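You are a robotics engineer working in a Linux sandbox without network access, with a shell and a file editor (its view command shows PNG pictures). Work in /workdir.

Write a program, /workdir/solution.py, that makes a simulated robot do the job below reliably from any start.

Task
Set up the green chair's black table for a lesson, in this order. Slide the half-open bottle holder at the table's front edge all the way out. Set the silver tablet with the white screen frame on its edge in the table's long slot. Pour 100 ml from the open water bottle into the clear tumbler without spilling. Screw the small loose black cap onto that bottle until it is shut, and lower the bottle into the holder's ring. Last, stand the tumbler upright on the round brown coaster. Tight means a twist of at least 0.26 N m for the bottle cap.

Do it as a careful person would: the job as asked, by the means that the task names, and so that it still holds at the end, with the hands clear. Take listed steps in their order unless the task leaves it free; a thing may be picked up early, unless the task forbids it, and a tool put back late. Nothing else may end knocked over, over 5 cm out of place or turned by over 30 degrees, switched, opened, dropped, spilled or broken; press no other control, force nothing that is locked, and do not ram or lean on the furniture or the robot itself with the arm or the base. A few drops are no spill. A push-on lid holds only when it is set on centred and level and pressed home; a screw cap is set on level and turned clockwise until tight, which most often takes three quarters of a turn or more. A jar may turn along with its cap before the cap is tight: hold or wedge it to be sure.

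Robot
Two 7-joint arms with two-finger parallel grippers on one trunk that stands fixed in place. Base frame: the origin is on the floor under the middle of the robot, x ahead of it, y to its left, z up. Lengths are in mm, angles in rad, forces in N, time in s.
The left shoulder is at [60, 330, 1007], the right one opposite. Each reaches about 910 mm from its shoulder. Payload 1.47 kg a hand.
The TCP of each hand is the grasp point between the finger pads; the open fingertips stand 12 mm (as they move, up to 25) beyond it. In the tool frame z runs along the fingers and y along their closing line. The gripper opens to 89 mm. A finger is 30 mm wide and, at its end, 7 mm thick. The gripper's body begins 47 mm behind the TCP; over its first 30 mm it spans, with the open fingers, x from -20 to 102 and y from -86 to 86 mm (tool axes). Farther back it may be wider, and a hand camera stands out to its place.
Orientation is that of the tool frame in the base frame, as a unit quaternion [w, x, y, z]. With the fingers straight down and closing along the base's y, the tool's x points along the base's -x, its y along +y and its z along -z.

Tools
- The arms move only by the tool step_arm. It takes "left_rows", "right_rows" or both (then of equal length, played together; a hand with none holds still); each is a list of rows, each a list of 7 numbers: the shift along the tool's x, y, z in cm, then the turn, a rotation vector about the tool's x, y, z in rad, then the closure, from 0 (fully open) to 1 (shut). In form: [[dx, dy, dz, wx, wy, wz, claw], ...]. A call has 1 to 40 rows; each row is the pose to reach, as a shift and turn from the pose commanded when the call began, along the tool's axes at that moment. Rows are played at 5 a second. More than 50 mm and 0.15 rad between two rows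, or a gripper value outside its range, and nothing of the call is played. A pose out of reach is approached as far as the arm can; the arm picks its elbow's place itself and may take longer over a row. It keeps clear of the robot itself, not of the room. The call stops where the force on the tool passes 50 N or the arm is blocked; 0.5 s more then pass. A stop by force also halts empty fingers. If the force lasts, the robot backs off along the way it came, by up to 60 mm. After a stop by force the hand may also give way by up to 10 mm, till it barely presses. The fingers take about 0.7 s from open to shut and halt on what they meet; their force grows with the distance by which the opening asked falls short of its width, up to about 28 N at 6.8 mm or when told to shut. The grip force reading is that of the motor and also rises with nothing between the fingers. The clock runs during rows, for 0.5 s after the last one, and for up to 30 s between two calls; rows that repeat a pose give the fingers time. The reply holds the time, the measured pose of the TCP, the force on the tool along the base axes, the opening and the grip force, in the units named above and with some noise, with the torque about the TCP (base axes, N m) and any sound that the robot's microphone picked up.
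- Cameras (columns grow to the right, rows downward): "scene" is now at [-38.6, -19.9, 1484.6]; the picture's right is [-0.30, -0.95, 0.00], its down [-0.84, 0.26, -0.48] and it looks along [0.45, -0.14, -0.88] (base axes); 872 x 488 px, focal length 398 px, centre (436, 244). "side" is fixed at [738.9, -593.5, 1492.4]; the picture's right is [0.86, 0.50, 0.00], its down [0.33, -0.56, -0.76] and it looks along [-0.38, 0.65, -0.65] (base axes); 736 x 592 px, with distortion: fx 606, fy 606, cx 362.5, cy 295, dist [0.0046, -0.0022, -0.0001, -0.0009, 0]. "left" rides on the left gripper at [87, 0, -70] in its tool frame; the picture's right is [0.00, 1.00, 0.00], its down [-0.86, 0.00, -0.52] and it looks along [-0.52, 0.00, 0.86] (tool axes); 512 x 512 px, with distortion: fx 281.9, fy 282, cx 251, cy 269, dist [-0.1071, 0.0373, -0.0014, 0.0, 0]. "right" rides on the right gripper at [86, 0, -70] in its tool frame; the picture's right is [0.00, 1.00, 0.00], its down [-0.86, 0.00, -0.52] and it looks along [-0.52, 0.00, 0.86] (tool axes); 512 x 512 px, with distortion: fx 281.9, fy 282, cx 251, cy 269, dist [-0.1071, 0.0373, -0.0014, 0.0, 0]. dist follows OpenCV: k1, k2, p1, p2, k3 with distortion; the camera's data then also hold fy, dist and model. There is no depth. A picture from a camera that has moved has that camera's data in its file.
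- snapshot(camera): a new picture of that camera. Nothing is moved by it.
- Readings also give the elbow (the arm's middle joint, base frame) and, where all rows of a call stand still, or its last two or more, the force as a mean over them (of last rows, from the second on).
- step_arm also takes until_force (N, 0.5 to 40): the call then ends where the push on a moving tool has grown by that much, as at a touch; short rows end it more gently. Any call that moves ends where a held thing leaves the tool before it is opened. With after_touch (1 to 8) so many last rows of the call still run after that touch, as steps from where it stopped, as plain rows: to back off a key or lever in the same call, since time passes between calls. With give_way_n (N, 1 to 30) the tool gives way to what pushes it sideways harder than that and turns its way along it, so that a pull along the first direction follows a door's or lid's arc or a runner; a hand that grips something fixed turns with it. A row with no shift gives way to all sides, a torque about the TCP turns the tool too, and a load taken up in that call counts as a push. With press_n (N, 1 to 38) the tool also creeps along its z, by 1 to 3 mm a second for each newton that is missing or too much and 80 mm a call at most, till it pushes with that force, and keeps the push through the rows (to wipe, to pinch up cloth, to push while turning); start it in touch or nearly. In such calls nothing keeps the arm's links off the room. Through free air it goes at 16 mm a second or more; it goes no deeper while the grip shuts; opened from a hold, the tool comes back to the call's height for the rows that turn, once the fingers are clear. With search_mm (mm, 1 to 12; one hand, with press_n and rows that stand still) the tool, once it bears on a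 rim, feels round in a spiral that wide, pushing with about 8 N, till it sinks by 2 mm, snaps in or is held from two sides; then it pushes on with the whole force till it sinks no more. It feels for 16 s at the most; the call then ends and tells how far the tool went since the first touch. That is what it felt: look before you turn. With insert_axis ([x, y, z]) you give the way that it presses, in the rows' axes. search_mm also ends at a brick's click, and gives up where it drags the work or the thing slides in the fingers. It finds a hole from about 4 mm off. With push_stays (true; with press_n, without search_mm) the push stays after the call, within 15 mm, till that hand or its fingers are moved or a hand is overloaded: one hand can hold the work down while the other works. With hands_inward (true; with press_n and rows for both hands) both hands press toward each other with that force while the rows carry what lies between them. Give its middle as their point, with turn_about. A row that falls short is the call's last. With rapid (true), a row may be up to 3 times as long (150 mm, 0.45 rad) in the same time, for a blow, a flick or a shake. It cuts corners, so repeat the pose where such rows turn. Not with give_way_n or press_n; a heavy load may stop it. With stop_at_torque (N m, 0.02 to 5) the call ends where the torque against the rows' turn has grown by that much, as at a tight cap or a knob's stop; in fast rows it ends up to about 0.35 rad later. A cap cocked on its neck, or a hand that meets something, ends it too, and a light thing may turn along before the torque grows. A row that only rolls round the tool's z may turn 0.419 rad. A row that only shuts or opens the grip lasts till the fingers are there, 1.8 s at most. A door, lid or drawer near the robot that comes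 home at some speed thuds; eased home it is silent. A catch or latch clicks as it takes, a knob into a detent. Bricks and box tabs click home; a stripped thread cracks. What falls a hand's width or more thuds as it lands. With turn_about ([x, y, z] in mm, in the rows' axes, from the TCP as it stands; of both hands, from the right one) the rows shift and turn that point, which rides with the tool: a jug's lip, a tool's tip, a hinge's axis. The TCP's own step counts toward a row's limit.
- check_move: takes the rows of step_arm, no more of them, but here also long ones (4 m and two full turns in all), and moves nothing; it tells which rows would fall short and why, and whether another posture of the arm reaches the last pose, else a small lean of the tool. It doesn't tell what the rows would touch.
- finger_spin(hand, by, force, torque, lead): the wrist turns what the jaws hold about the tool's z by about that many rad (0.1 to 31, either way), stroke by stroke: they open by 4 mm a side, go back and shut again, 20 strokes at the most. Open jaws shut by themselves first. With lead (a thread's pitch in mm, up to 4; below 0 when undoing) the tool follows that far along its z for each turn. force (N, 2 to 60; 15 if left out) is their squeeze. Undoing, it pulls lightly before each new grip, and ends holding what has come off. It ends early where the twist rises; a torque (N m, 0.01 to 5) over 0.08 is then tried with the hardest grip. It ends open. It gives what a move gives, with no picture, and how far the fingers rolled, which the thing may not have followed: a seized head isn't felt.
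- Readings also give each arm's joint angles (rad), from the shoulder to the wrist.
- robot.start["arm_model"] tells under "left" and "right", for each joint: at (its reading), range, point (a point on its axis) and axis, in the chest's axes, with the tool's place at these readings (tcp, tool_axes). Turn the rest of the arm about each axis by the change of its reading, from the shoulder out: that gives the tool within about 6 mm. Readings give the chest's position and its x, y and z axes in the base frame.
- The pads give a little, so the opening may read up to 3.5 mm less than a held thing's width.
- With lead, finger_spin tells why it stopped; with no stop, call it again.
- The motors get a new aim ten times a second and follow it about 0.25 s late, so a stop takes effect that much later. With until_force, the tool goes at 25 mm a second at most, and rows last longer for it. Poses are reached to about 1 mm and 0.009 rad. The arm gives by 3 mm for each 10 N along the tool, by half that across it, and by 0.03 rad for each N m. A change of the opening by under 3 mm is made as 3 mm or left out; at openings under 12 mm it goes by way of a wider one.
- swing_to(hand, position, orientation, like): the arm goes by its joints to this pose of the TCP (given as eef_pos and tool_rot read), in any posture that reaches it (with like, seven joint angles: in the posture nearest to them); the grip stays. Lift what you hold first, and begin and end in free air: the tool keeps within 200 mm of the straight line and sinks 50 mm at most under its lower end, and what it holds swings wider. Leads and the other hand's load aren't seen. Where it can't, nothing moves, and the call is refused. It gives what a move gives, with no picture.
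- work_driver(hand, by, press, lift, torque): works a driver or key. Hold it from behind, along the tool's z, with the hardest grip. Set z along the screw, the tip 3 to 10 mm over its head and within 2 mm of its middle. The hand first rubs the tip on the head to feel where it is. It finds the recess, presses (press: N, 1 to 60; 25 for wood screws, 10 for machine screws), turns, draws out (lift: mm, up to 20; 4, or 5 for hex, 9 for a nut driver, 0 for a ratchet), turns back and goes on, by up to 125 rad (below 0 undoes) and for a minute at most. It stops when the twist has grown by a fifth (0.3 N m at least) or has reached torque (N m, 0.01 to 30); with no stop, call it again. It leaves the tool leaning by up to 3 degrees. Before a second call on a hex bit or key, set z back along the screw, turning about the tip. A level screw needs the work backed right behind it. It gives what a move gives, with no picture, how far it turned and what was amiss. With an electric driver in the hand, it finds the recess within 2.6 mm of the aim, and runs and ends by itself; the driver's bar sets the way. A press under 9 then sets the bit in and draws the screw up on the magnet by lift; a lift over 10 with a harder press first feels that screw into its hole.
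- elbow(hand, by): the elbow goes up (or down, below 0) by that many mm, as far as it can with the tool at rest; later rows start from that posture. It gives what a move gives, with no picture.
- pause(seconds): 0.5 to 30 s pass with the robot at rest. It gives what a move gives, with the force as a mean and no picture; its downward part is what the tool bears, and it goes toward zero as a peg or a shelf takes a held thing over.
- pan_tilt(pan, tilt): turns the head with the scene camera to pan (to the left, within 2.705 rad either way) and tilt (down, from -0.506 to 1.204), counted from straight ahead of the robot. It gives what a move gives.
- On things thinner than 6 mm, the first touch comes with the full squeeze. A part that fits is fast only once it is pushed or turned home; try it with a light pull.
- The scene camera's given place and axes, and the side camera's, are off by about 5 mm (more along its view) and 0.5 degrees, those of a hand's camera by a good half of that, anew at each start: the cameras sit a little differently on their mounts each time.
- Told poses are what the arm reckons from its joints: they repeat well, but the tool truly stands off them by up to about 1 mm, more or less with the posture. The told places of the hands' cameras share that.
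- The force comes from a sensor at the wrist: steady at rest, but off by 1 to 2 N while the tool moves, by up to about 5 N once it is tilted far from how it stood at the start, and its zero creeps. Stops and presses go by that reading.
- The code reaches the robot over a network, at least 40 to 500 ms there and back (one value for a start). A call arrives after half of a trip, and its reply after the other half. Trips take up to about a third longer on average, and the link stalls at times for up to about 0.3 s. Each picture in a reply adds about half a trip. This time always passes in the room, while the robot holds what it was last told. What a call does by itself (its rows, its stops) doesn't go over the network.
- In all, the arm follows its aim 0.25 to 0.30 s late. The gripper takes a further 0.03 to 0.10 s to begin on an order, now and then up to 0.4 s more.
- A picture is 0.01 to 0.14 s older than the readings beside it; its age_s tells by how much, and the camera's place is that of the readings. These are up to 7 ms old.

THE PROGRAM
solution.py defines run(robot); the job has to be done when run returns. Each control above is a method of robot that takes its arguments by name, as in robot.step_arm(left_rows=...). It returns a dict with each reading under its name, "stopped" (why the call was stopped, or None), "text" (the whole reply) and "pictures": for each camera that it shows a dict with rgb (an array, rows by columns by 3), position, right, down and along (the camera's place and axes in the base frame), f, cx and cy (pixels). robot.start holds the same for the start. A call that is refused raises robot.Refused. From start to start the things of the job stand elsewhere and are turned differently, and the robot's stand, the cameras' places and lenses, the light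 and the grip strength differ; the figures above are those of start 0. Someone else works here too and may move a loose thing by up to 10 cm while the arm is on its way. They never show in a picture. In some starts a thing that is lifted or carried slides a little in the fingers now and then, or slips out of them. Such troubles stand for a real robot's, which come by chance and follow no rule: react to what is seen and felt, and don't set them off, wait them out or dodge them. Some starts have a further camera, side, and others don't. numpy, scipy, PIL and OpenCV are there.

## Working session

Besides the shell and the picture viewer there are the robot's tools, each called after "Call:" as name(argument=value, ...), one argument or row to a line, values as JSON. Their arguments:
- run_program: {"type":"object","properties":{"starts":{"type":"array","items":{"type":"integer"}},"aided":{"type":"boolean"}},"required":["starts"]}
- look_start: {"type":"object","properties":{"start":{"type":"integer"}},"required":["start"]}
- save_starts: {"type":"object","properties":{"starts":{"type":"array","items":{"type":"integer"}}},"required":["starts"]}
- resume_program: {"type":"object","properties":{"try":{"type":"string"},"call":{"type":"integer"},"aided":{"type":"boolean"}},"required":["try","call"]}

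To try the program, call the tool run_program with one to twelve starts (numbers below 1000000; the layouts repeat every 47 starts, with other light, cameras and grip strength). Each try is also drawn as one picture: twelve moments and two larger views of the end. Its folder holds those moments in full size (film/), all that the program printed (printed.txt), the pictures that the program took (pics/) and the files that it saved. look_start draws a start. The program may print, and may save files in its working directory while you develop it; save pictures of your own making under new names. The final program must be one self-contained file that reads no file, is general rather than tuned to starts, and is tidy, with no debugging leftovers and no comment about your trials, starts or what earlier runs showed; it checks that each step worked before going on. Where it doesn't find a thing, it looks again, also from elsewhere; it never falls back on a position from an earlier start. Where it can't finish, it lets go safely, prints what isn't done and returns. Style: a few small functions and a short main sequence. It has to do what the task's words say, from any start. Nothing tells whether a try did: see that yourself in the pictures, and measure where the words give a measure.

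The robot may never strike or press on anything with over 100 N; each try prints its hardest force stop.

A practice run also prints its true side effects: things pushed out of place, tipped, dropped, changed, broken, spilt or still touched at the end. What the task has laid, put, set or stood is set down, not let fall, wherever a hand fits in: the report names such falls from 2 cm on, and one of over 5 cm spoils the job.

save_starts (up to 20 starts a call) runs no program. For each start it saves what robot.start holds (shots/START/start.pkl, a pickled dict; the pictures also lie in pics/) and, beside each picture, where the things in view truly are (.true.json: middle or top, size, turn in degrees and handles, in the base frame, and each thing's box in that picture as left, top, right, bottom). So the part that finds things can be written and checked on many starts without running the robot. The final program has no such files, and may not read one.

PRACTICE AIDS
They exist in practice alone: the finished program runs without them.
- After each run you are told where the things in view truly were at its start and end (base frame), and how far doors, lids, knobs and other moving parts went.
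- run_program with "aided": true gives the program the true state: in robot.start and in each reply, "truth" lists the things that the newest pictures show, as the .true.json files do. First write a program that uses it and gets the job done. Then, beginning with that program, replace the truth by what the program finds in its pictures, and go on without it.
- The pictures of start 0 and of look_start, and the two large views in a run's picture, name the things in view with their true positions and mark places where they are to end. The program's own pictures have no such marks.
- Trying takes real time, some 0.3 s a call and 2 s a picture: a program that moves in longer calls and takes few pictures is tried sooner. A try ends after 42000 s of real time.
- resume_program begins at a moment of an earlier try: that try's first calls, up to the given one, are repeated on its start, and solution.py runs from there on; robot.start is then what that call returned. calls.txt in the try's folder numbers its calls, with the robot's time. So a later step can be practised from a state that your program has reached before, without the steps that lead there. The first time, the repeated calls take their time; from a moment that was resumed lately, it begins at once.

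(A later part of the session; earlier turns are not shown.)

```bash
    return f"{L['n']} {L['slot']} b{L['bottle']} t{L['tumbler']} c{L['coaster']} ".replace('.0','').replace(', ',',')+' '.join(dict.fromkeys(notes))
if __name__=='__main__':
    L=layouts()
    if len(sys.argv)>1:
        rng=np.random.default_rng(int(sys.argv[1]))
        for l in L: l['slot']=[float(rng.choice([315,365,415,465])),float(rng.choice([-135,-85,-35]))]
    with Pool(4) as p:
        for r in p.imap(one,L): print(r)
EOF
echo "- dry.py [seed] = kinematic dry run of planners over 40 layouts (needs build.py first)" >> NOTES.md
python build.py dev && nproc && time OMP_NUM_THREADS=1 OPENBLAS_NUM_THREADS=1 python dry.py 2>&1 | cut -c1-260
```

```text
2
0 [315,-85] b[174,131] t[290,228] c[338,2] reach:r:stand_tablet/lower_into/feel reach:r:stand_tablet/release/grip reach:r:stand_tablet/grip reach:r:stand_tablet/withdraw/move plan_pour#8:37
1 [314,-135] b[165,150] t[335,72] c[325,-145] reach:r:stand_tablet/lower_into/feel reach:r:stand_tablet/release/grip reach:r:stand_tablet/grip plan_pour#8:37
2 [415,-135] b[180,137] t[290,180] c[289,-84] plan_pour#9:20
3 [365,-85] b[185,152] t[306,290] c[319,-60] plan_pour#9:27
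4 [365,-135] b[190,157] t[324,116] c[301,-119] plan_pour#8:37
5 [365,-135] b[169,113] t[280,107] c[248,-102] plan_pour#8:37
6 [414,-85] b[193,122] t[329,132] c[256,-98] plan_pour#0:10
7 [365,-85] b[180,127] t[267,251] c[276,-117] plan_pour#8:30 take_cap#3:5
8 [364,-135] b[195,125] t[71,210] c[275,-100] steady_ta#5:14 plan_pour#14:9 FAIL screw_cap_on/take_cap: the left hand finds no room
9 [415,-85] b[193,151] t[321,136] c[320,-157] plan_pour#9:37
10 [314,-85] b[166,129] t[326,88] c[260,-66] reach:r:stand_tablet/lower_into/feel reach:r:stand_tablet/release/grip reach:r:stand_tablet/grip reach:r:stand_tablet/withdraw/move plan_pour#8:37
11 [315,-135] b[172,128] t[324,287] c[282,-73] reach:r:stand_tablet/lower_into/feel reach:r:stand_tablet/release/grip reach:r:stand_tablet/grip plan_pour#8:37
12 [365,-135] b[221,136] t[327,293] c[325,-24] plan_pour#9:36
13 [314,-85] b[166,134] t[274,80] c[317,-134] reach:r:stand_tablet/lower_into/feel reach:r:stand_tablet/release/grip reach:r:stand_tablet/grip reach:r:stand_tablet/withdraw/move take_bott#3:5 plan_pour#8:37
14 [365,-85] b[164,90] t[280,253] c[279,50] plan_pour#9:11 take_cap#5:12
15 [364,-85] b[200,99] t[75,148] c[273,-157] plan_pour#14:13 take_cap#0:9 serve_tum#9:28
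16 [315,-35] b[170,101] t[267,104] c[245,-73] reach:r:stand_tablet/lower_into/feel reach:r:stand_tablet/release/grip reach:r:stand_tablet/grip reach:r:stand_tablet/withdraw/move take_bott#0:2 plan_pour#8:37
17 [364,-135] b[159,129] t[273,153] c[293,-59] plan_pour#8:37
18 [364,-35] b[151,145] t[259,262] c[235,-15] plan_pour#2:10 FAIL screw_cap_on/take_cap: the left hand finds no room
19 [364,-135] b[167,75] t[322,98] c[328,-107] plan_pour#8:37
20 [365,-35] b[162,71] t[313,87] c[235,-68] push_tabl#20:11 plan_pour#8:37
21 [415,-135] b[190,127] t[305,299] c[276,2] plan_pour#4:10
22 [365,-135] b[153,75] t[270,269] c[292,-130] push_tabl#20:14 plan_pour#8:25 take_cap#3:9
23 [415,-85] b[210,91] t[310,278] c[253,-33] plan_pour#2:10
24 [465,-85] b[173,154] t[306,166] c[272,-14] plan_pour#0:10
25 [364,-85] b[160,124] t[279,78] c[284,-136] take_bott#3:4 plan_pour#8:37
26 [365,-35] b[212,157] t[270,284] c[321,-134] plan_pour#2:10 take_cap#5:10
27 [364,-85] b[151,139] t[339,93] c[272,-69] plan_pour#9:37
28 [315,-85] b[161,141] t[328,206] c[252,-65] reach:r:stand_tablet/lower_into/feel reach:r:stand_tablet/release/grip reach:r:stand_tablet/grip reach:r:stand_tablet/withdraw/move plan_pour#8:37
29 [365,-85] b[146,166] t[320,210] c[302,1] plan_pour#9:37
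30 [365,-85] b[206,150] t[276,281] c[326,-42] plan_pour#2:10
31 [365,-135] b[192,124] t[326,298] c[228,-40] plan_pour#9:35 set_bottl#43:13
32 [365,-135] b[150,117] t[290,179] c[298,-91] plan_pour#8:37
33 [414,-85] b[174,78] t[293,153] c[326,-143] plan_pour#9:24
34 [365,-85] b[169,133] t[297,215] c[309,-85] plan_pour#9:28
35 [314,-85] b[149,117] t[265,123] c[296,-9] reach:r:stand_tablet/lower_into/feel reach:r:stand_tablet/release/grip reach:r:stand_tablet/grip reach:r:stand_tablet/withdraw/move plan_pour#8:37
36 [364,-85] b[159,125] t[294,33] c[320,-147] plan_pour#8:37
37 [365,-135] b[145,98] t[330,290] c[269,-86] plan_pour#9:37
38 [364,-135] b[146,124] t[330,127] c[285,-158] plan_pour#8:37
39 [414,-85] b[165,90] t[266,147] c[318,-1] plan_pour#8:37
real	0m57.418s
user	1m51.228s
sys	0m1.344s
```

```bash
cd /workdir && wc -l src/*.py && cat src/a_geometry.py src/b_vision.py
```

```text
  133 src/a_geometry.py
  138 src/b_vision.py
  157 src/c_arm.py
  163 src/d_scene.py
  421 src/e_steps.py
 1012 total
"""Sets up the chair's table for a lesson: holder out, tablet in its slot, 100 ml poured, bottle shut and
stowed, tumbler on its coaster.

Lengths are in mm and angles in degrees. A place is (x, y, turn) in the base frame; a pose is (position, axes).
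The table's own frame lies in the middle of its slot, with x away from the robot and y along the slot.
"""
import itertools

import cv2
import numpy as np
from scipy.optimize import least_squares
from scipy.spatial import KDTree
from scipy.spatial.transform import Rotation

UP = np.array([0., 0., 1.])
TOP = 770.  # height of the table top
HIGH = TOP + 290  # an empty hand travels freely at this height
RIGHT_EDGE, SLOT_DEPTH = -209.4, 13
RING_Y, RING_OUT, RING_DEPTH = 250., -75., 60  # the holder's ring in the table's frame
TABLET_WIDTH, TABLET_LENGTH = 137.6, 212.8
BOTTLE_HEIGHT, SHUT_HEIGHT, MOUTH_RADIUS = 174, 178, 13
TUMBLER_HEIGHT = 92
WALL_HEIGHTS = np.arange(0, 70, .25)  # the tumbler's inside
WALL_RADII = 31 + .06 * WALL_HEIGHTS
GRIP_HEIGHT, CAP_GRIP = 60, 26  # the TCP's height over the underside of the bottle and of the cap
TIPS = 24  # how far the shut fingertips stand beyond the TCP
PORTION = 100.  # ml
YIELD = 11.  # ml that a degree more of tilt lets out of the bottle
TWIST = .38  # N m


class Failure(Exception):
    """A step did not work out as it should."""


def require(condition, complaint):
    if not condition:
        raise Failure(complaint)


# ---------------------------------------------------------------- geometry

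def turn(vector):
    return cv2.Rodrigues(np.radians(np.asarray(vector, float)))[0]


def turn_of(axes):
    return np.degrees(Rotation.from_matrix(axes).as_rotvec())


def yaw(angle):
    return turn(UP * angle)


def heading(azimuth):
    return yaw(azimuth)[:, 0]


def spot(place, z):
    return np.array([place[0], place[1], z], float)


def apart(place, other):
    return np.hypot(place[0] - other[0], place[1] - other[1])


def hand_axes(azimuth, pitch, roll=0):
    """The fingers point along the azimuth, that far below level. At roll 0 the camera is on top."""
    return yaw(azimuth) @ turn([0, pitch, 0]) @ np.array([[0., 0, 1], [0, -1, 0], [1, 0, 0]]) @ yaw(roll)


def between(first, last, fractions=np.linspace(0, 1, 9)):
    swing = turn_of(first[1].T @ last[1])
    return [(first[0] + (last[0] - first[0]) * part, first[1] @ turn(swing * part)) for part in fractions]


def cloud(poses, points):
    """Where points that ride with the tool are at all these poses."""
    return np.vstack([position + points @ axes.T for position, axes in poses])


def outline(half_x, half_y, corner, z, centre=(0, 0), spacing=3.):
    """Points and outward normals along a level rectangle with round corners."""
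    angle = np.linspace(0, 2 * np.pi, 4 * int(corner / spacing * 1.6 + 1), endpoint=False)
    angle += angle[1] / 2
    inner = np.array([half_x, half_y]) - corner
    normals = [np.c_[np.cos(angle), np.sin(angle)]]
    points = [np.sign(normals[0]) * inner + corner * normals[0]]
    for normal in np.array([[1., 0], [-1, 0], [0, 1], [0, -1]]):
        length = abs(normal[::-1]) @ inner
        along = np.arange(spacing / 2 - length, length, spacing)[:, None] * normal[::-1]
        points.append(normal * [half_x, half_y] + along)
        normals.append(normal + 0 * along)
    points, normals = np.vstack(points) + centre, np.vstack(normals)
    return np.c_[points, np.full(len(points), z)], np.c_[normals, np.zeros(len(points))]


def circle(radius, z, spacing=1.):
    return outline(radius, radius, radius, z, spacing=spacing)


def placed(shape, place):
    """An outline at a place, which may go on with a rise and two tilts."""
    rise, *tilts = place[3:] if len(place) > 3 else (0, 0, 0)
    axes = yaw(place[2]) @ turn([*tilts, 0])
    return (shape[0] - TOP * UP) @ axes.T + spot(place, TOP + rise), shape[1] @ axes.T


def hand_points(opening):
    """Points that fill the hand, in the tool frame: fingers, links, body, plug, camera and wrist."""
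    half = opening / 2
    boxes = [((-15, 15), (half, half + 12), (-30, 20)), ((-15, 15), (half, half + 42), (-80, -45)),
             ((-24, 24), (0, 62), (-75, -47)), ((-37, 37), (0, 65), (-150, -75)), ((-55, -35), (0, 20), (-120, -82)),
             ((37, 112), (0, 22), (-98, -66)), ((-42, 42), (0, 42), (-290, -150))]
    points = np.array([point for box in boxes for point in itertools.product(*(np.linspace(*side, 4) for side in box))])
    return np.vstack([points, points * [1, -1, 1]])


SHAPES = {
    'table': [outline(202.1, 274.8, 28.4, TOP, (174.7, 65.4), 6), outline(7.3, 169, 3, TOP, spacing=4)],
    'tablet': [outline(61, 96.5, 1, TOP + 9.8), outline(TABLET_WIDTH / 2, TABLET_LENGTH / 2, 8, TOP + 9.8)],
    'ring': [circle(38, TOP - 8)],
    'bottle': [circle(17.3, TOP + 158), circle(14, TOP + 158), circle(MOUTH_RADIUS, TOP + 173)],
    'shut bottle': [circle(16.2, TOP + SHUT_HEIGHT)],
    'tumbler': [circle(38.7, TOP + 91)],
    'cap': [circle(16.2, TOP + 15)],
    'coaster': [circle(50.7, TOP + 5.5)]}
BRIGHT_OUTSIDE = {'table': (1, 1), 'tablet': (1, -1)}  # for each outline, the side that is the brighter one
BULK = {'bottle': [(35, 115), (28, 135), (19, SHUT_HEIGHT)], 'tumbler': [(40, TUMBLER_HEIGHT)],
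        'cap': [(17, 16)], 'coaster': [(51, 6)]}  # upright cylinders: radius, height
BULK['shut bottle'] = BULK['bottle']


# ---------------------------------------------------------------- vision

class View:
    """A picture, with its camera's place and focal length corrected by the errors of the mount."""

    def __init__(self, camera, picture, mount):
        self.camera, self.picture = camera, picture
        self.grey = cv2.GaussianBlur(picture['rgb'].astype(np.float32).mean(2), (0, 0), .7)
        self.correct(mount)

    def correct(self, mount):
        told = self.picture
        axes = np.c_[told['right'], told['down'], told['along']]
        self.position, self.axes = told['position'] + axes @ mount[:3], axes @ turn(mount[3:6])
        self.focal = np.array([told['f'], told.get('fy', told['f'])]) * (1 + mount[6] / 100)
        self.bloom = mount[7]

    def project(self, points):
        local = (points - self.position) @ self.axes
        depth = np.maximum(local[..., 2], 1e-3)
        x, y = np.clip(local[..., 0] / depth, -2, 2), np.clip(local[..., 1] / depth, -2, 2)
        k1, k2, p1, p2, k3 = self.picture.get('dist', np.zeros(5))
        r2 = x * x + y * y
        gain = 1 + r2 * (k1 + r2 * (k2 + r2 * k3))
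        bent = np.stack([x * gain + 2 * p1 * x * y + p2 * (r2 + 2 * x * x),
                         y * gain + 2 * p2 * x * y + p1 * (r2 + 2 * y * y)], -1)
        return bent * self.focal + [self.picture['cx'], self.picture['cy']]

    def read(self, pixels):
        return cv2.remap(self.grey, pixels.astype(np.float32), None, cv2.INTER_CUBIC, borderValue=np.nan)

    def edges(self, points, normals, sign, reach):
        """The strongest step in brightness across an outline near each of its points: found, where, which way."""
        pixels = self.project(points)
        along = self.project(points + np.cross(UP, normals)) - pixels
        across = np.c_[-along[:, 1], along[:, 0]] / (np.linalg.norm(along, axis=1)[:, None] + 1e-9)
        across *= np.sign(((self.project(points + normals) - pixels) * across).sum(1))[:, None]
        offsets = np.arange(-reach - 1, reach + 1.01, .25)
        profile = self.read(pixels[:, None] + offsets[:, None] * across[:, None])
        step = np.nan_to_num(sign * (profile[:, 6:] - profile[:, :-6]))
        best = step.argmax(1)
        near = abs(np.arange(step.shape[1]) - best[:, None]) < 7
        weight = np.maximum(step - .6 * step.max(1, keepdims=True), 0) * near
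        shift = weight @ offsets[3:-3] / (weight.sum(1) + 1e-9)
        found = (step.max(1) > 6) & (best > 0) & (best < step.shape[1] - 1) & ~np.isnan(profile).any(1)
        return found, pixels + shift[:, None] * across, across


def match(view, shape, centre, span, cell, turns):
    """How well the picture's edges run along a level outline, for each turn and each place on a grid."""
    size = int(np.linalg.norm(shape[0][:, :2], axis=1).max() / cell) + 3
    steps = int(span / cell)
    offsets = np.arange(-steps - size, steps + size + 1) * cell
    x, y = np.meshgrid(centre[0] + offsets, centre[1] + offsets, indexing='ij')
    flat = view.read(view.project(np.dstack([x, y, 0 * x + shape[0][0, 2]])))
    gx, gy = np.gradient(cv2.GaussianBlur(flat, (0, 0), .6))
    power = gx * gx + gy * gy
    if not np.isnan(power).all():
        power += 3 * np.nanmedian(power) + .1
    fields = [np.nan_to_num(field / power) for field in (gx * gx - gy * gy, 2 * gx * gy)]
    scores = np.zeros((len(turns), 2 * steps + 1, 2 * steps + 1))
    for score, angle in zip(scores, turns):
        points, normals = placed(shape, (0, 0, angle))
        nx, ny = normals.T[:2]
        for field, weights in zip(fields, (nx * nx - ny * ny, 2 * nx * ny)):
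            template = np.zeros((2 * size + 1, 2 * size + 1), np.float32)
            np.add.at(template, tuple(np.round(points[:, :2] / cell).astype(int).T + size), weights / len(weights))
            score += cv2.matchTemplate(field, template, cv2.TM_CCORR)
    return scores


def search(views, shapes, centre, span, cell, turns=(0,)):
    """The place at which the outlines fit the views best, and how well they fit there, from 0 to 1."""
    scores = np.mean([match(view, shape, centre, span, cell, turns) for view in views for shape in shapes], 0)
    which, *peak = np.unravel_index(scores.argmax(), scores.shape)
    plane = cv2.GaussianBlur(scores[which], (0, 0), 1)
    grid = np.indices(plane.shape)
    weight = np.maximum(plane - .8 * plane[tuple(peak)], 1e-9) * (np.hypot(grid[0] - peak[0], grid[1] - peak[1]) < 3.5)
    middle = (grid * weight).sum((1, 2)) / weight.sum()
    return np.r_[centre[:2] + (middle - len(plane) // 2) * cell, turns[which]], scores.max()


def refine(views, places, mounts=()):
    """Moves the table or the tablet, and the cameras' mounts if given, until the outlines lie on the edges seen."""
    loose = {'table': [50, 50, 20, .01, .01, .01], 'tablet': [50, 50, 20, .5, .3, 1]}
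    start = np.concatenate([np.r_[place[:3], 0, 0, 0] for place in places.values()] + [mounts[name] for name in mounts])
    spread = np.concatenate([loose[name] for name in places] + [[3, 3, 3, .3, .3, .3, .7, .3]] * len(mounts))

    def unpack(state):
        count = 6 * len(places)
        return dict(zip(places, state[:count].reshape(-1, 6))), dict(zip(mounts, state[count:].reshape(-1, 8)))

    def outlines(state):
        new_places, new_mounts = unpack(state)
        for view in views:
            if mounts:
                view.correct(new_mounts[view.camera])
            for name, place in new_places.items():
                for shape, sign in zip(SHAPES[name], BRIGHT_OUTSIDE[name]):
                    points, normals = placed(shape, place)
                    if shape is SHAPES['table'][0]:  # a side that faces the camera shows its lower edge
                        points[((view.position - points) * normals).sum(1) > 0, 2] -= 16.6
                    yield view, points, normals, sign

    def errors(state):
        misses = np.concatenate([((view.project(points) - pixels) * across).sum(1)[found] + sign * view.bloom
                                 for (view, points, _, sign), (found, pixels, across) in zip(outlines(state), seen)])
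        damped = np.sign(misses) * reach / 5 * np.sqrt(np.log1p((5 * misses / reach) ** 2))
        return np.r_[damped, .7 * (state - start) / spread]

    state = start
    for reach in (8, 4, 2, 1.5):
        seen = [view.edges(points, normals, sign, reach) for view, points, normals, sign in outlines(state)]
        state = least_squares(errors, state, x_scale='jac', max_nfev=5).x
    return unpack(state)


def near_wall(view, tumbler):
    """The brightness of the tumbler's inner wall on the camera's side, by height and by angle."""
    towards = view.position - spot(tumbler, 0)
    angles = np.arctan2(towards[1], towards[0]) + np.radians(np.linspace(-55, 55, 56))
    wall = np.dstack([tumbler[0] + np.outer(WALL_RADII, np.cos(angles)), tumbler[1] + np.outer(WALL_RADII, np.sin(angles)),
                      TOP + WALL_HEIGHTS[:, None] + 0 * angles])
    return np.nan_to_num(view.read(view.project(wall)))


def water_in(gain):
    """The ml in the tumbler, from the band by which its wall has grown lighter; None while no level is clear."""
    step, heights, radii = np.median(gain[8:] - gain[:-8], 1), WALL_HEIGHTS[4:-4], WALL_RADII[4:-4]
    floor = np.argmax(step * (heights < 18))
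    level = np.argmin(step * (heights > heights[floor] + 6))
    if step[floor] < 4:
        return 0.
    if step[level] > -max(3, .22 * step[floor]):
        return None
    return np.pi * radii[floor:level] ** 2 @ np.gradient(heights)[floor:level] / 1000
```

```bash
cd /workdir && cat src/c_arm.py src/d_scene.py
```

```text
# ---------------------------------------------------------------- arms

class Arm:
    """One arm: its last readings, its kinematics and its moves."""

    def __init__(self, robot, name):
        self.robot, self.name = robot, name
        self.claw, self.load, self.origin, self.way_out = 0., None, None, np.zeros(3)
        model, chest = robot.start['arm_model'][name], np.array(robot.start['chest position'])
        self.zero, (self.lowest, self.highest) = np.array(model['at']), np.array(model['range']).T
        self.pivots, self.hinges = np.array(model['point']) + chest, np.array(model['axis'])
        self.tool = np.array(model['tcp']) + chest, np.array(model['tool_axes']).T
        self.note(robot.start)

    def note(self, reply):
        self.position, quaternion, self.joints, self.width, self.force = (
            np.array(reply[f'{self.name}_{key}']) for key in ('eef_pos', 'tool_rot', 'joint angles', 'width', 'ft_force'))
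        self.axes = Rotation.from_quat(np.roll(quaternion, -1)).as_matrix()
        self.pose = self.position, self.axes

    def call(self, control, **arguments):
        reply = getattr(self.robot, control)(**arguments)
        self.note(reply)
        return reply

    def forward(self, joints):
        """The tool's pose at these joint angles, and how each joint moves it."""
        axes, shift, pivots, hinges = np.eye(3), np.zeros(3), [], []
        for pivot, hinge, angle in zip(self.pivots, self.hinges, joints - self.zero):
            pivots.append(axes @ pivot + shift)
            hinges.append(axes @ hinge)
            axes = axes @ cv2.Rodrigues(hinge * angle)[0]
            shift = pivots[-1] - axes @ pivot
        position = axes @ self.tool[0] + shift
        return position, axes @ self.tool[1], np.c_[np.cross(hinges, position - np.array(pivots)) / 300, hinges].T

    def inverse(self, pose, joints):
        """Joint angles for a pose, with the elbow kept up and the joints off their limits, or None."""
        for step in range(70):
            position, axes, jacobian = self.forward(joints)
            error = np.r_[(pose[0] - position) / 300, cv2.Rodrigues(pose[1] @ axes.T)[0].ravel()]
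            if step > 12 and np.linalg.norm(error) < .005:
                return joints
            solver = jacobian.T @ np.linalg.inv(jacobian @ jacobian.T + 1e-3 * np.eye(6))
            wish = -.2 * joints * (np.arange(7) == 2) * (step < 40)
            change = solver @ (error - jacobian @ wish) + wish
            joints = np.clip(joints + change / max(1, abs(change).max() / .3), self.lowest + [.1, .1, .1, .5, .1, .1, .1],
                             self.highest - .1)
        return None

    def posture(self, poses):
        """Joint angles for the first pose from which the arm can go on through all the others, or None."""
        best, most = None, 0
        reach = poses[0][0] - 250 * poses[0][1][:, 2] - self.pivots[1]
        for wrist, roll in itertools.product((0, 1.5, -1.5), (-1.7, 1.7)):
            track = [np.array([np.arctan2(reach[1], reach[0]), .2, 0, 1.6, wrist, 1.3, roll])]
            for pose in poses:
                if track[-1] is not None:
                    track.append(self.inverse(pose, track[-1]))
            if track[-1] is not None:
                room = np.minimum(track[1:] - self.lowest, self.highest - track[1:]).min() + .1 * track[1][5]
                if room > most:
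                    best, most = track[1], room
        return best

    def follow(self, poses, **options):
        """Goes through the poses at five a second. Returns why the arm stopped early, or None."""
        for first in range(0, len(poses), 40):
            rows = [[*(position - self.position) @ self.axes / 10, *np.radians(turn_of(self.axes.T @ axes)), self.claw]
                    for position, axes in poses[first:first + 40]]
            stopped = self.call('step_arm', **{f'{self.name}_rows': np.array(rows).tolist()}, **options)['stopped']
            if stopped:
                return stopped
        return None

    def move(self, position, axes=None, speed=130):
        """Goes straight to a pose, easing in and out."""
        axes = self.axes if axes is None else axes
        for _ in range(2):  # an arm that was pressing on something needs a second go
            length = max(np.linalg.norm(position - self.position), 5.5 * np.linalg.norm(turn_of(self.axes.T @ axes)))
            count = int(np.ceil(5 * length / speed)) + 1
            parts = np.sin(np.arange(1, count + 1) / count * np.pi / 2) ** 2
            stopped = self.follow(between(self.pose, (position, axes), parts))
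            require(not stopped, f'the {self.name} arm was stopped: {stopped}')
            if np.linalg.norm(position - self.position) < 3:
                return
        require(np.linalg.norm(position - self.position) < 8, f'the {self.name} arm fell short')

    def feel(self, shift, force, speed=15):
        """Shifts slowly until the push on the hand has grown by the force. Returns whether it did."""
        count = int(np.ceil(5 * np.linalg.norm(shift) / speed))
        poses = between(self.pose, (self.position + shift, self.axes), np.arange(1, count + 1) / count)
        return bool(self.follow(poses, until_force=force))

    def grip(self, opening):
        self.claw = float(np.clip(1 - opening / 89, 0, 1))
        if abs(self.width - opening) > 1:
            self.follow([self.pose] * 2)

    def withdraw(self):
        """Backs away from the last thing touched and rises above the table."""
        if self.way_out.any():
            self.move(self.position + self.way_out, speed=70)
        self.way_out = np.zeros(3)
        if self.position[2] < HIGH - 20:
            self.move(spot(self.position, HIGH))

    def travel(self, poses):
        """Takes the empty hand over the table to above the first pose, in a posture that suits them all."""
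        above = spot(poses[0][0], max(HIGH, poses[0][0][2])), poses[0][1]
        joints = self.posture([above, *poses])
        require(joints is not None, f'the {self.name} arm has no posture for the move')
        self.withdraw()
        try:
            self.call('swing_to', hand=self.name, position=above[0].tolist(), like=joints.tolist(),
                      orientation=np.roll(Rotation.from_matrix(above[1]).as_quat(), 1).tolist())
        except self.robot.Refused:
            self.move(*above)

    def park(self):
        side = np.sign(self.pivots[1][1])
        place = np.array([330, 480 * side, HIGH + 40])
        if np.linalg.norm(self.position - place) > 20:
            self.travel([(place, hand_axes(-60 * side, 90))])

    def take(self, name, place, widths):
        """Shuts the fingers on a thing and notes its bulk in the tool frame."""
        self.grip(0)
        if not widths[0] < self.width < widths[1]:
            self.grip(89)
            raise Failure(f'the {name} is not between the fingers')
        rims = [circle(radius, z, 20)[0] for radius, height in BULK.get(name, [(1, 0)]) for z in (TOP, TOP + height)]
        self.load, self.origin = (name, (np.vstack(rims) + spot(place, 0) - self.position) @ self.axes), self.pose
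        self.held_width = self.width

    def holds(self):
        return self.load is not None and abs(self.width - self.held_width) < 5

    def check_hold(self):
        require(self.holds(), f'the {self.load[0]} slipped out')

    def lower_into(self, seat, axes, depth, offsets, force):
        """Lowers the load into a recess that deep, trying to the sides if it meets the rim."""
        for offset in offsets:
            self.move(seat + offset + (depth + 12) * UP, axes, speed=60)
            self.feel(-(depth + 16) * UP, force, 10 + depth / 6)
            self.check_hold()
            if self.position[2] < seat[2] + depth / 2:
                return
            self.move(self.position + 12 * UP, speed=40)
        raise Failure(f'the {self.load[0]} does not go in')

    def release(self, opening=89):
        self.load = None
        self.grip(opening)


# ---------------------------------------------------------------- what the robot knows of the scene

class Scene:
    """The two arms, the cameras' mounts and the last seen place of each thing."""

    def __init__(self, robot):
        self.robot, self.left, self.right = robot, Arm(robot, 'left'), Arm(robot, 'right')
        self.mounts = {camera: np.zeros(8) for camera in ('left', 'right', 'scene')}
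        self.places = {}
        self.tablet_edge = None  # once the tablet stands in the slot: the middle of its top, in the table's frame
        self.dry_wall = None  # how the tumbler's wall looked before the pour
        self.tilt = 42.  # up to this angle the bottle lets no water out

    def look(self, *cameras):
        return [View(camera, self.robot.snapshot(camera=camera)['pictures'][camera], self.mounts[camera])
                for camera in cameras]

    def on_table(self, x, y, height=0):
        table = self.places['table']
        return spot(table, TOP) + yaw(table[2]) @ [x, y, height]

    def in_table(self, place):
        table = self.places['table']
        return (spot(place, 0) - spot(table, 0)) @ yaw(table[2])

    def heading(self, azimuth):
        return heading(self.places['table'][2] + azimuth)

    def hand_axes(self, azimuth, pitch, roll=0):
        return hand_axes(self.places['table'][2] + azimuth, pitch, roll)

    def overlook(self, arm, stand, target, azimuth):
        """Puts a hand high over the table, as near to the stand as it easily gets, pointing at the target."""
        position = self.on_table(*stand, HIGH + 20 - TOP)
        reach = position[:2] - arm.pivots[1][:2]
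        position[:2] -= reach * max(0, 1 - 500 / np.linalg.norm(reach))
        towards = self.on_table(*target) - position
        lean = np.cross(-UP, towards) / np.linalg.norm(towards)
        arm.travel([(position, turn(np.degrees(lean)) @ self.hand_axes(azimuth, 90))])
        arm.grip(89)

    def tour(self, shift=0):
        """Four views of the table from the left hand."""
        if self.right.position[2] > HIGH - 20:
            self.right.park()
        views = []
        for stand, azimuth in (((110, 150), 170), ((170, 90), -90), ((220, 170), 0), ((150, 230), 80)):
            self.overlook(self.left, np.add(stand, shift), (190, 140), azimuth)
            views += self.look('left')
        return views

    def recognise(self, name, views, centre, span, least):
        """Notes the place of a thing if the views show it within the span."""
        if name in BRIGHT_OUTSIDE:
            turns = np.arange(-45, 46, 3.) if span > 30 else self.places[name][2] + np.arange(-6., 7, 1.5)
            place, score = search(views, SHAPES[name], centre, span, 4 if span > 30 else 2, turns)
            if score > least:
                self.places[name] = refine(views, {name: place})[0][name][:3]
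        else:
            place, score = search(views, SHAPES[name], centre, span, 1.5)
            if score > least:
                self.places[name] = search(views, SHAPES[name], place, 5, .6)[0]
        return score > least

    def confirm(self, name, views):
        """Whether the views show a thing about where it was rather than elsewhere; its place is brought up to date."""
        if name not in self.places:
            return False
        place = self.places[name]
        elsewhere = search(views, SHAPES[name], place, 120, 3 if name in BRIGHT_OUTSIDE else 1.5, [place[2]])[1]
        return self.recognise(name, views, place, 12, max(.25, elsewhere - .15))

    def track_table(self, views):
        """The chair swivels and rolls easily, so its table is measured again and again."""
        require(self.recognise('table', views, self.places['table'], 30, .25), 'the table is not to be seen')

    def find(self, name, views=()):
        """Looks for a thing all over the table: in the views given, then from more and more sides."""
        for shift in (None, 0, (60, -70), (-40, 70)):
            views = views if shift is None else self.tour(shift)
            if views and self.recognise(name, views, self.on_table(175, 65), 330, .4):
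                return
        raise Failure(f'the {name} is not to be seen')

    def locate(self, *names):
        """Brings the places of the table and of these things up to date, and leaves the left hand watching the first."""
        for name in names[::-1]:
            for again in (False, True):
                if again or name not in self.places:
                    self.find(name)
                x, y, _ = self.in_table(self.places[name])
                self.overlook(self.left, (x - 20, max(y + 60, 150)), (x, y), 80)
                views = self.look('left')
                self.track_table(views + self.look('scene'))
                if self.confirm(name, views):
                    break

    def obstacles(self, ignore):
        """Upright cylinders (x, y, radius, top) that hold all that stands on the table."""
        cylinders = [(*self.places[name][:2], radius, TOP + height) for name in BULK
                     if name in self.places and name not in ignore for radius, height in BULK[name]]
        if self.tablet_edge is not None:
            x, y, height = self.tablet_edge
            cylinders += [(*self.on_table(x * part, y + along)[:2], 10, TOP + height * part)
                          for part in (.4, .7, 1) for along in np.linspace(-100, 100, 11)]
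        return np.array(cylinders).reshape(-1, 4)

    def clearance(self, poses, points, ignore=()):
        """The least gap between points that ride with the tool and the things on the table."""
        x, y, z = cloud(poses, points).T
        middle_x, middle_y, radius, top = self.obstacles(ignore).T[:, :, None]
        return np.maximum(np.hypot(x - middle_x, y - middle_y) - radius, z - top).min(initial=100)

    def choose(self, arm, options):
        """Of (gap, poses, ...) in order of liking: the first that is roomy, or else the roomiest, that is within reach
        and clear of the other hand."""
        other = self.right if arm is self.left else self.left
        hand = KDTree(cloud([other.pose], hand_points(other.width)))
        for option in sorted(options, key=lambda option: -min(option[0], 22)):
            poses = [(spot(option[1][0][0], HIGH), option[1][0][1]), *option[1]]
            if option[0] > 2 and hand.query(cloud(poses, hand_points(60)))[0].min() > 25 and arm.posture(poses) is not None:
                return option[1:]
        raise Failure(f'the {arm.name} hand finds no room')

    def approach(self, arm, name, poses, cameras):
        """Goes through the poses, which end at a thing, making sure on the way that it has not been moved."""
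        planned = self.places[name]
        for position, axes in poses:
            if not self.confirm(name, self.look(*cameras)):
                self.places.pop(name)
                raise Failure(f'the {name} is no longer where it was')
            shift = spot(self.places[name] - planned, 0)
            arm.move(position + shift, axes, speed=110 if position is poses[0][0] else 50)
            arm.way_out = poses[0][0] + shift - arm.position

    def carry(self, arm, position, axes):
        """Carries the load to a pose, no higher than the things in the way ask for."""
        name, load = arm.load
        points = np.vstack([hand_points(arm.width), load])
        for z in max(arm.position[2], position[2]) + np.arange(0, 181, 20):
            level = (spot(arm.position, z), arm.axes), (spot(position, z), axes)
            if self.clearance(between(*level), points, [name]) > 8:
                break
        for pose in (*level, (position, axes)):
            if np.linalg.norm(pose[0] - arm.position) > 2 or pose is level[1]:
                arm.move(*pose, speed=70)
                arm.check_hold()

    def let_go(self):
        """Puts back what the hands hold and takes them clear."""
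        for arm in (self.left, self.right):
            try:
                if arm.holds() and np.linalg.norm(arm.position - arm.origin[0]) > 10:
                    arm.move(arm.position, arm.origin[1], speed=70)
                    self.carry(arm, arm.origin[0] + 20 * UP, arm.origin[1])
                    arm.feel(-30 * UP, 2.5)
                if arm.load is not None:
                    arm.release()
                arm.park()
            except (Failure, self.robot.Refused) as trouble:
                print(f'Could not clear the {arm.name} hand: {trouble}')
```

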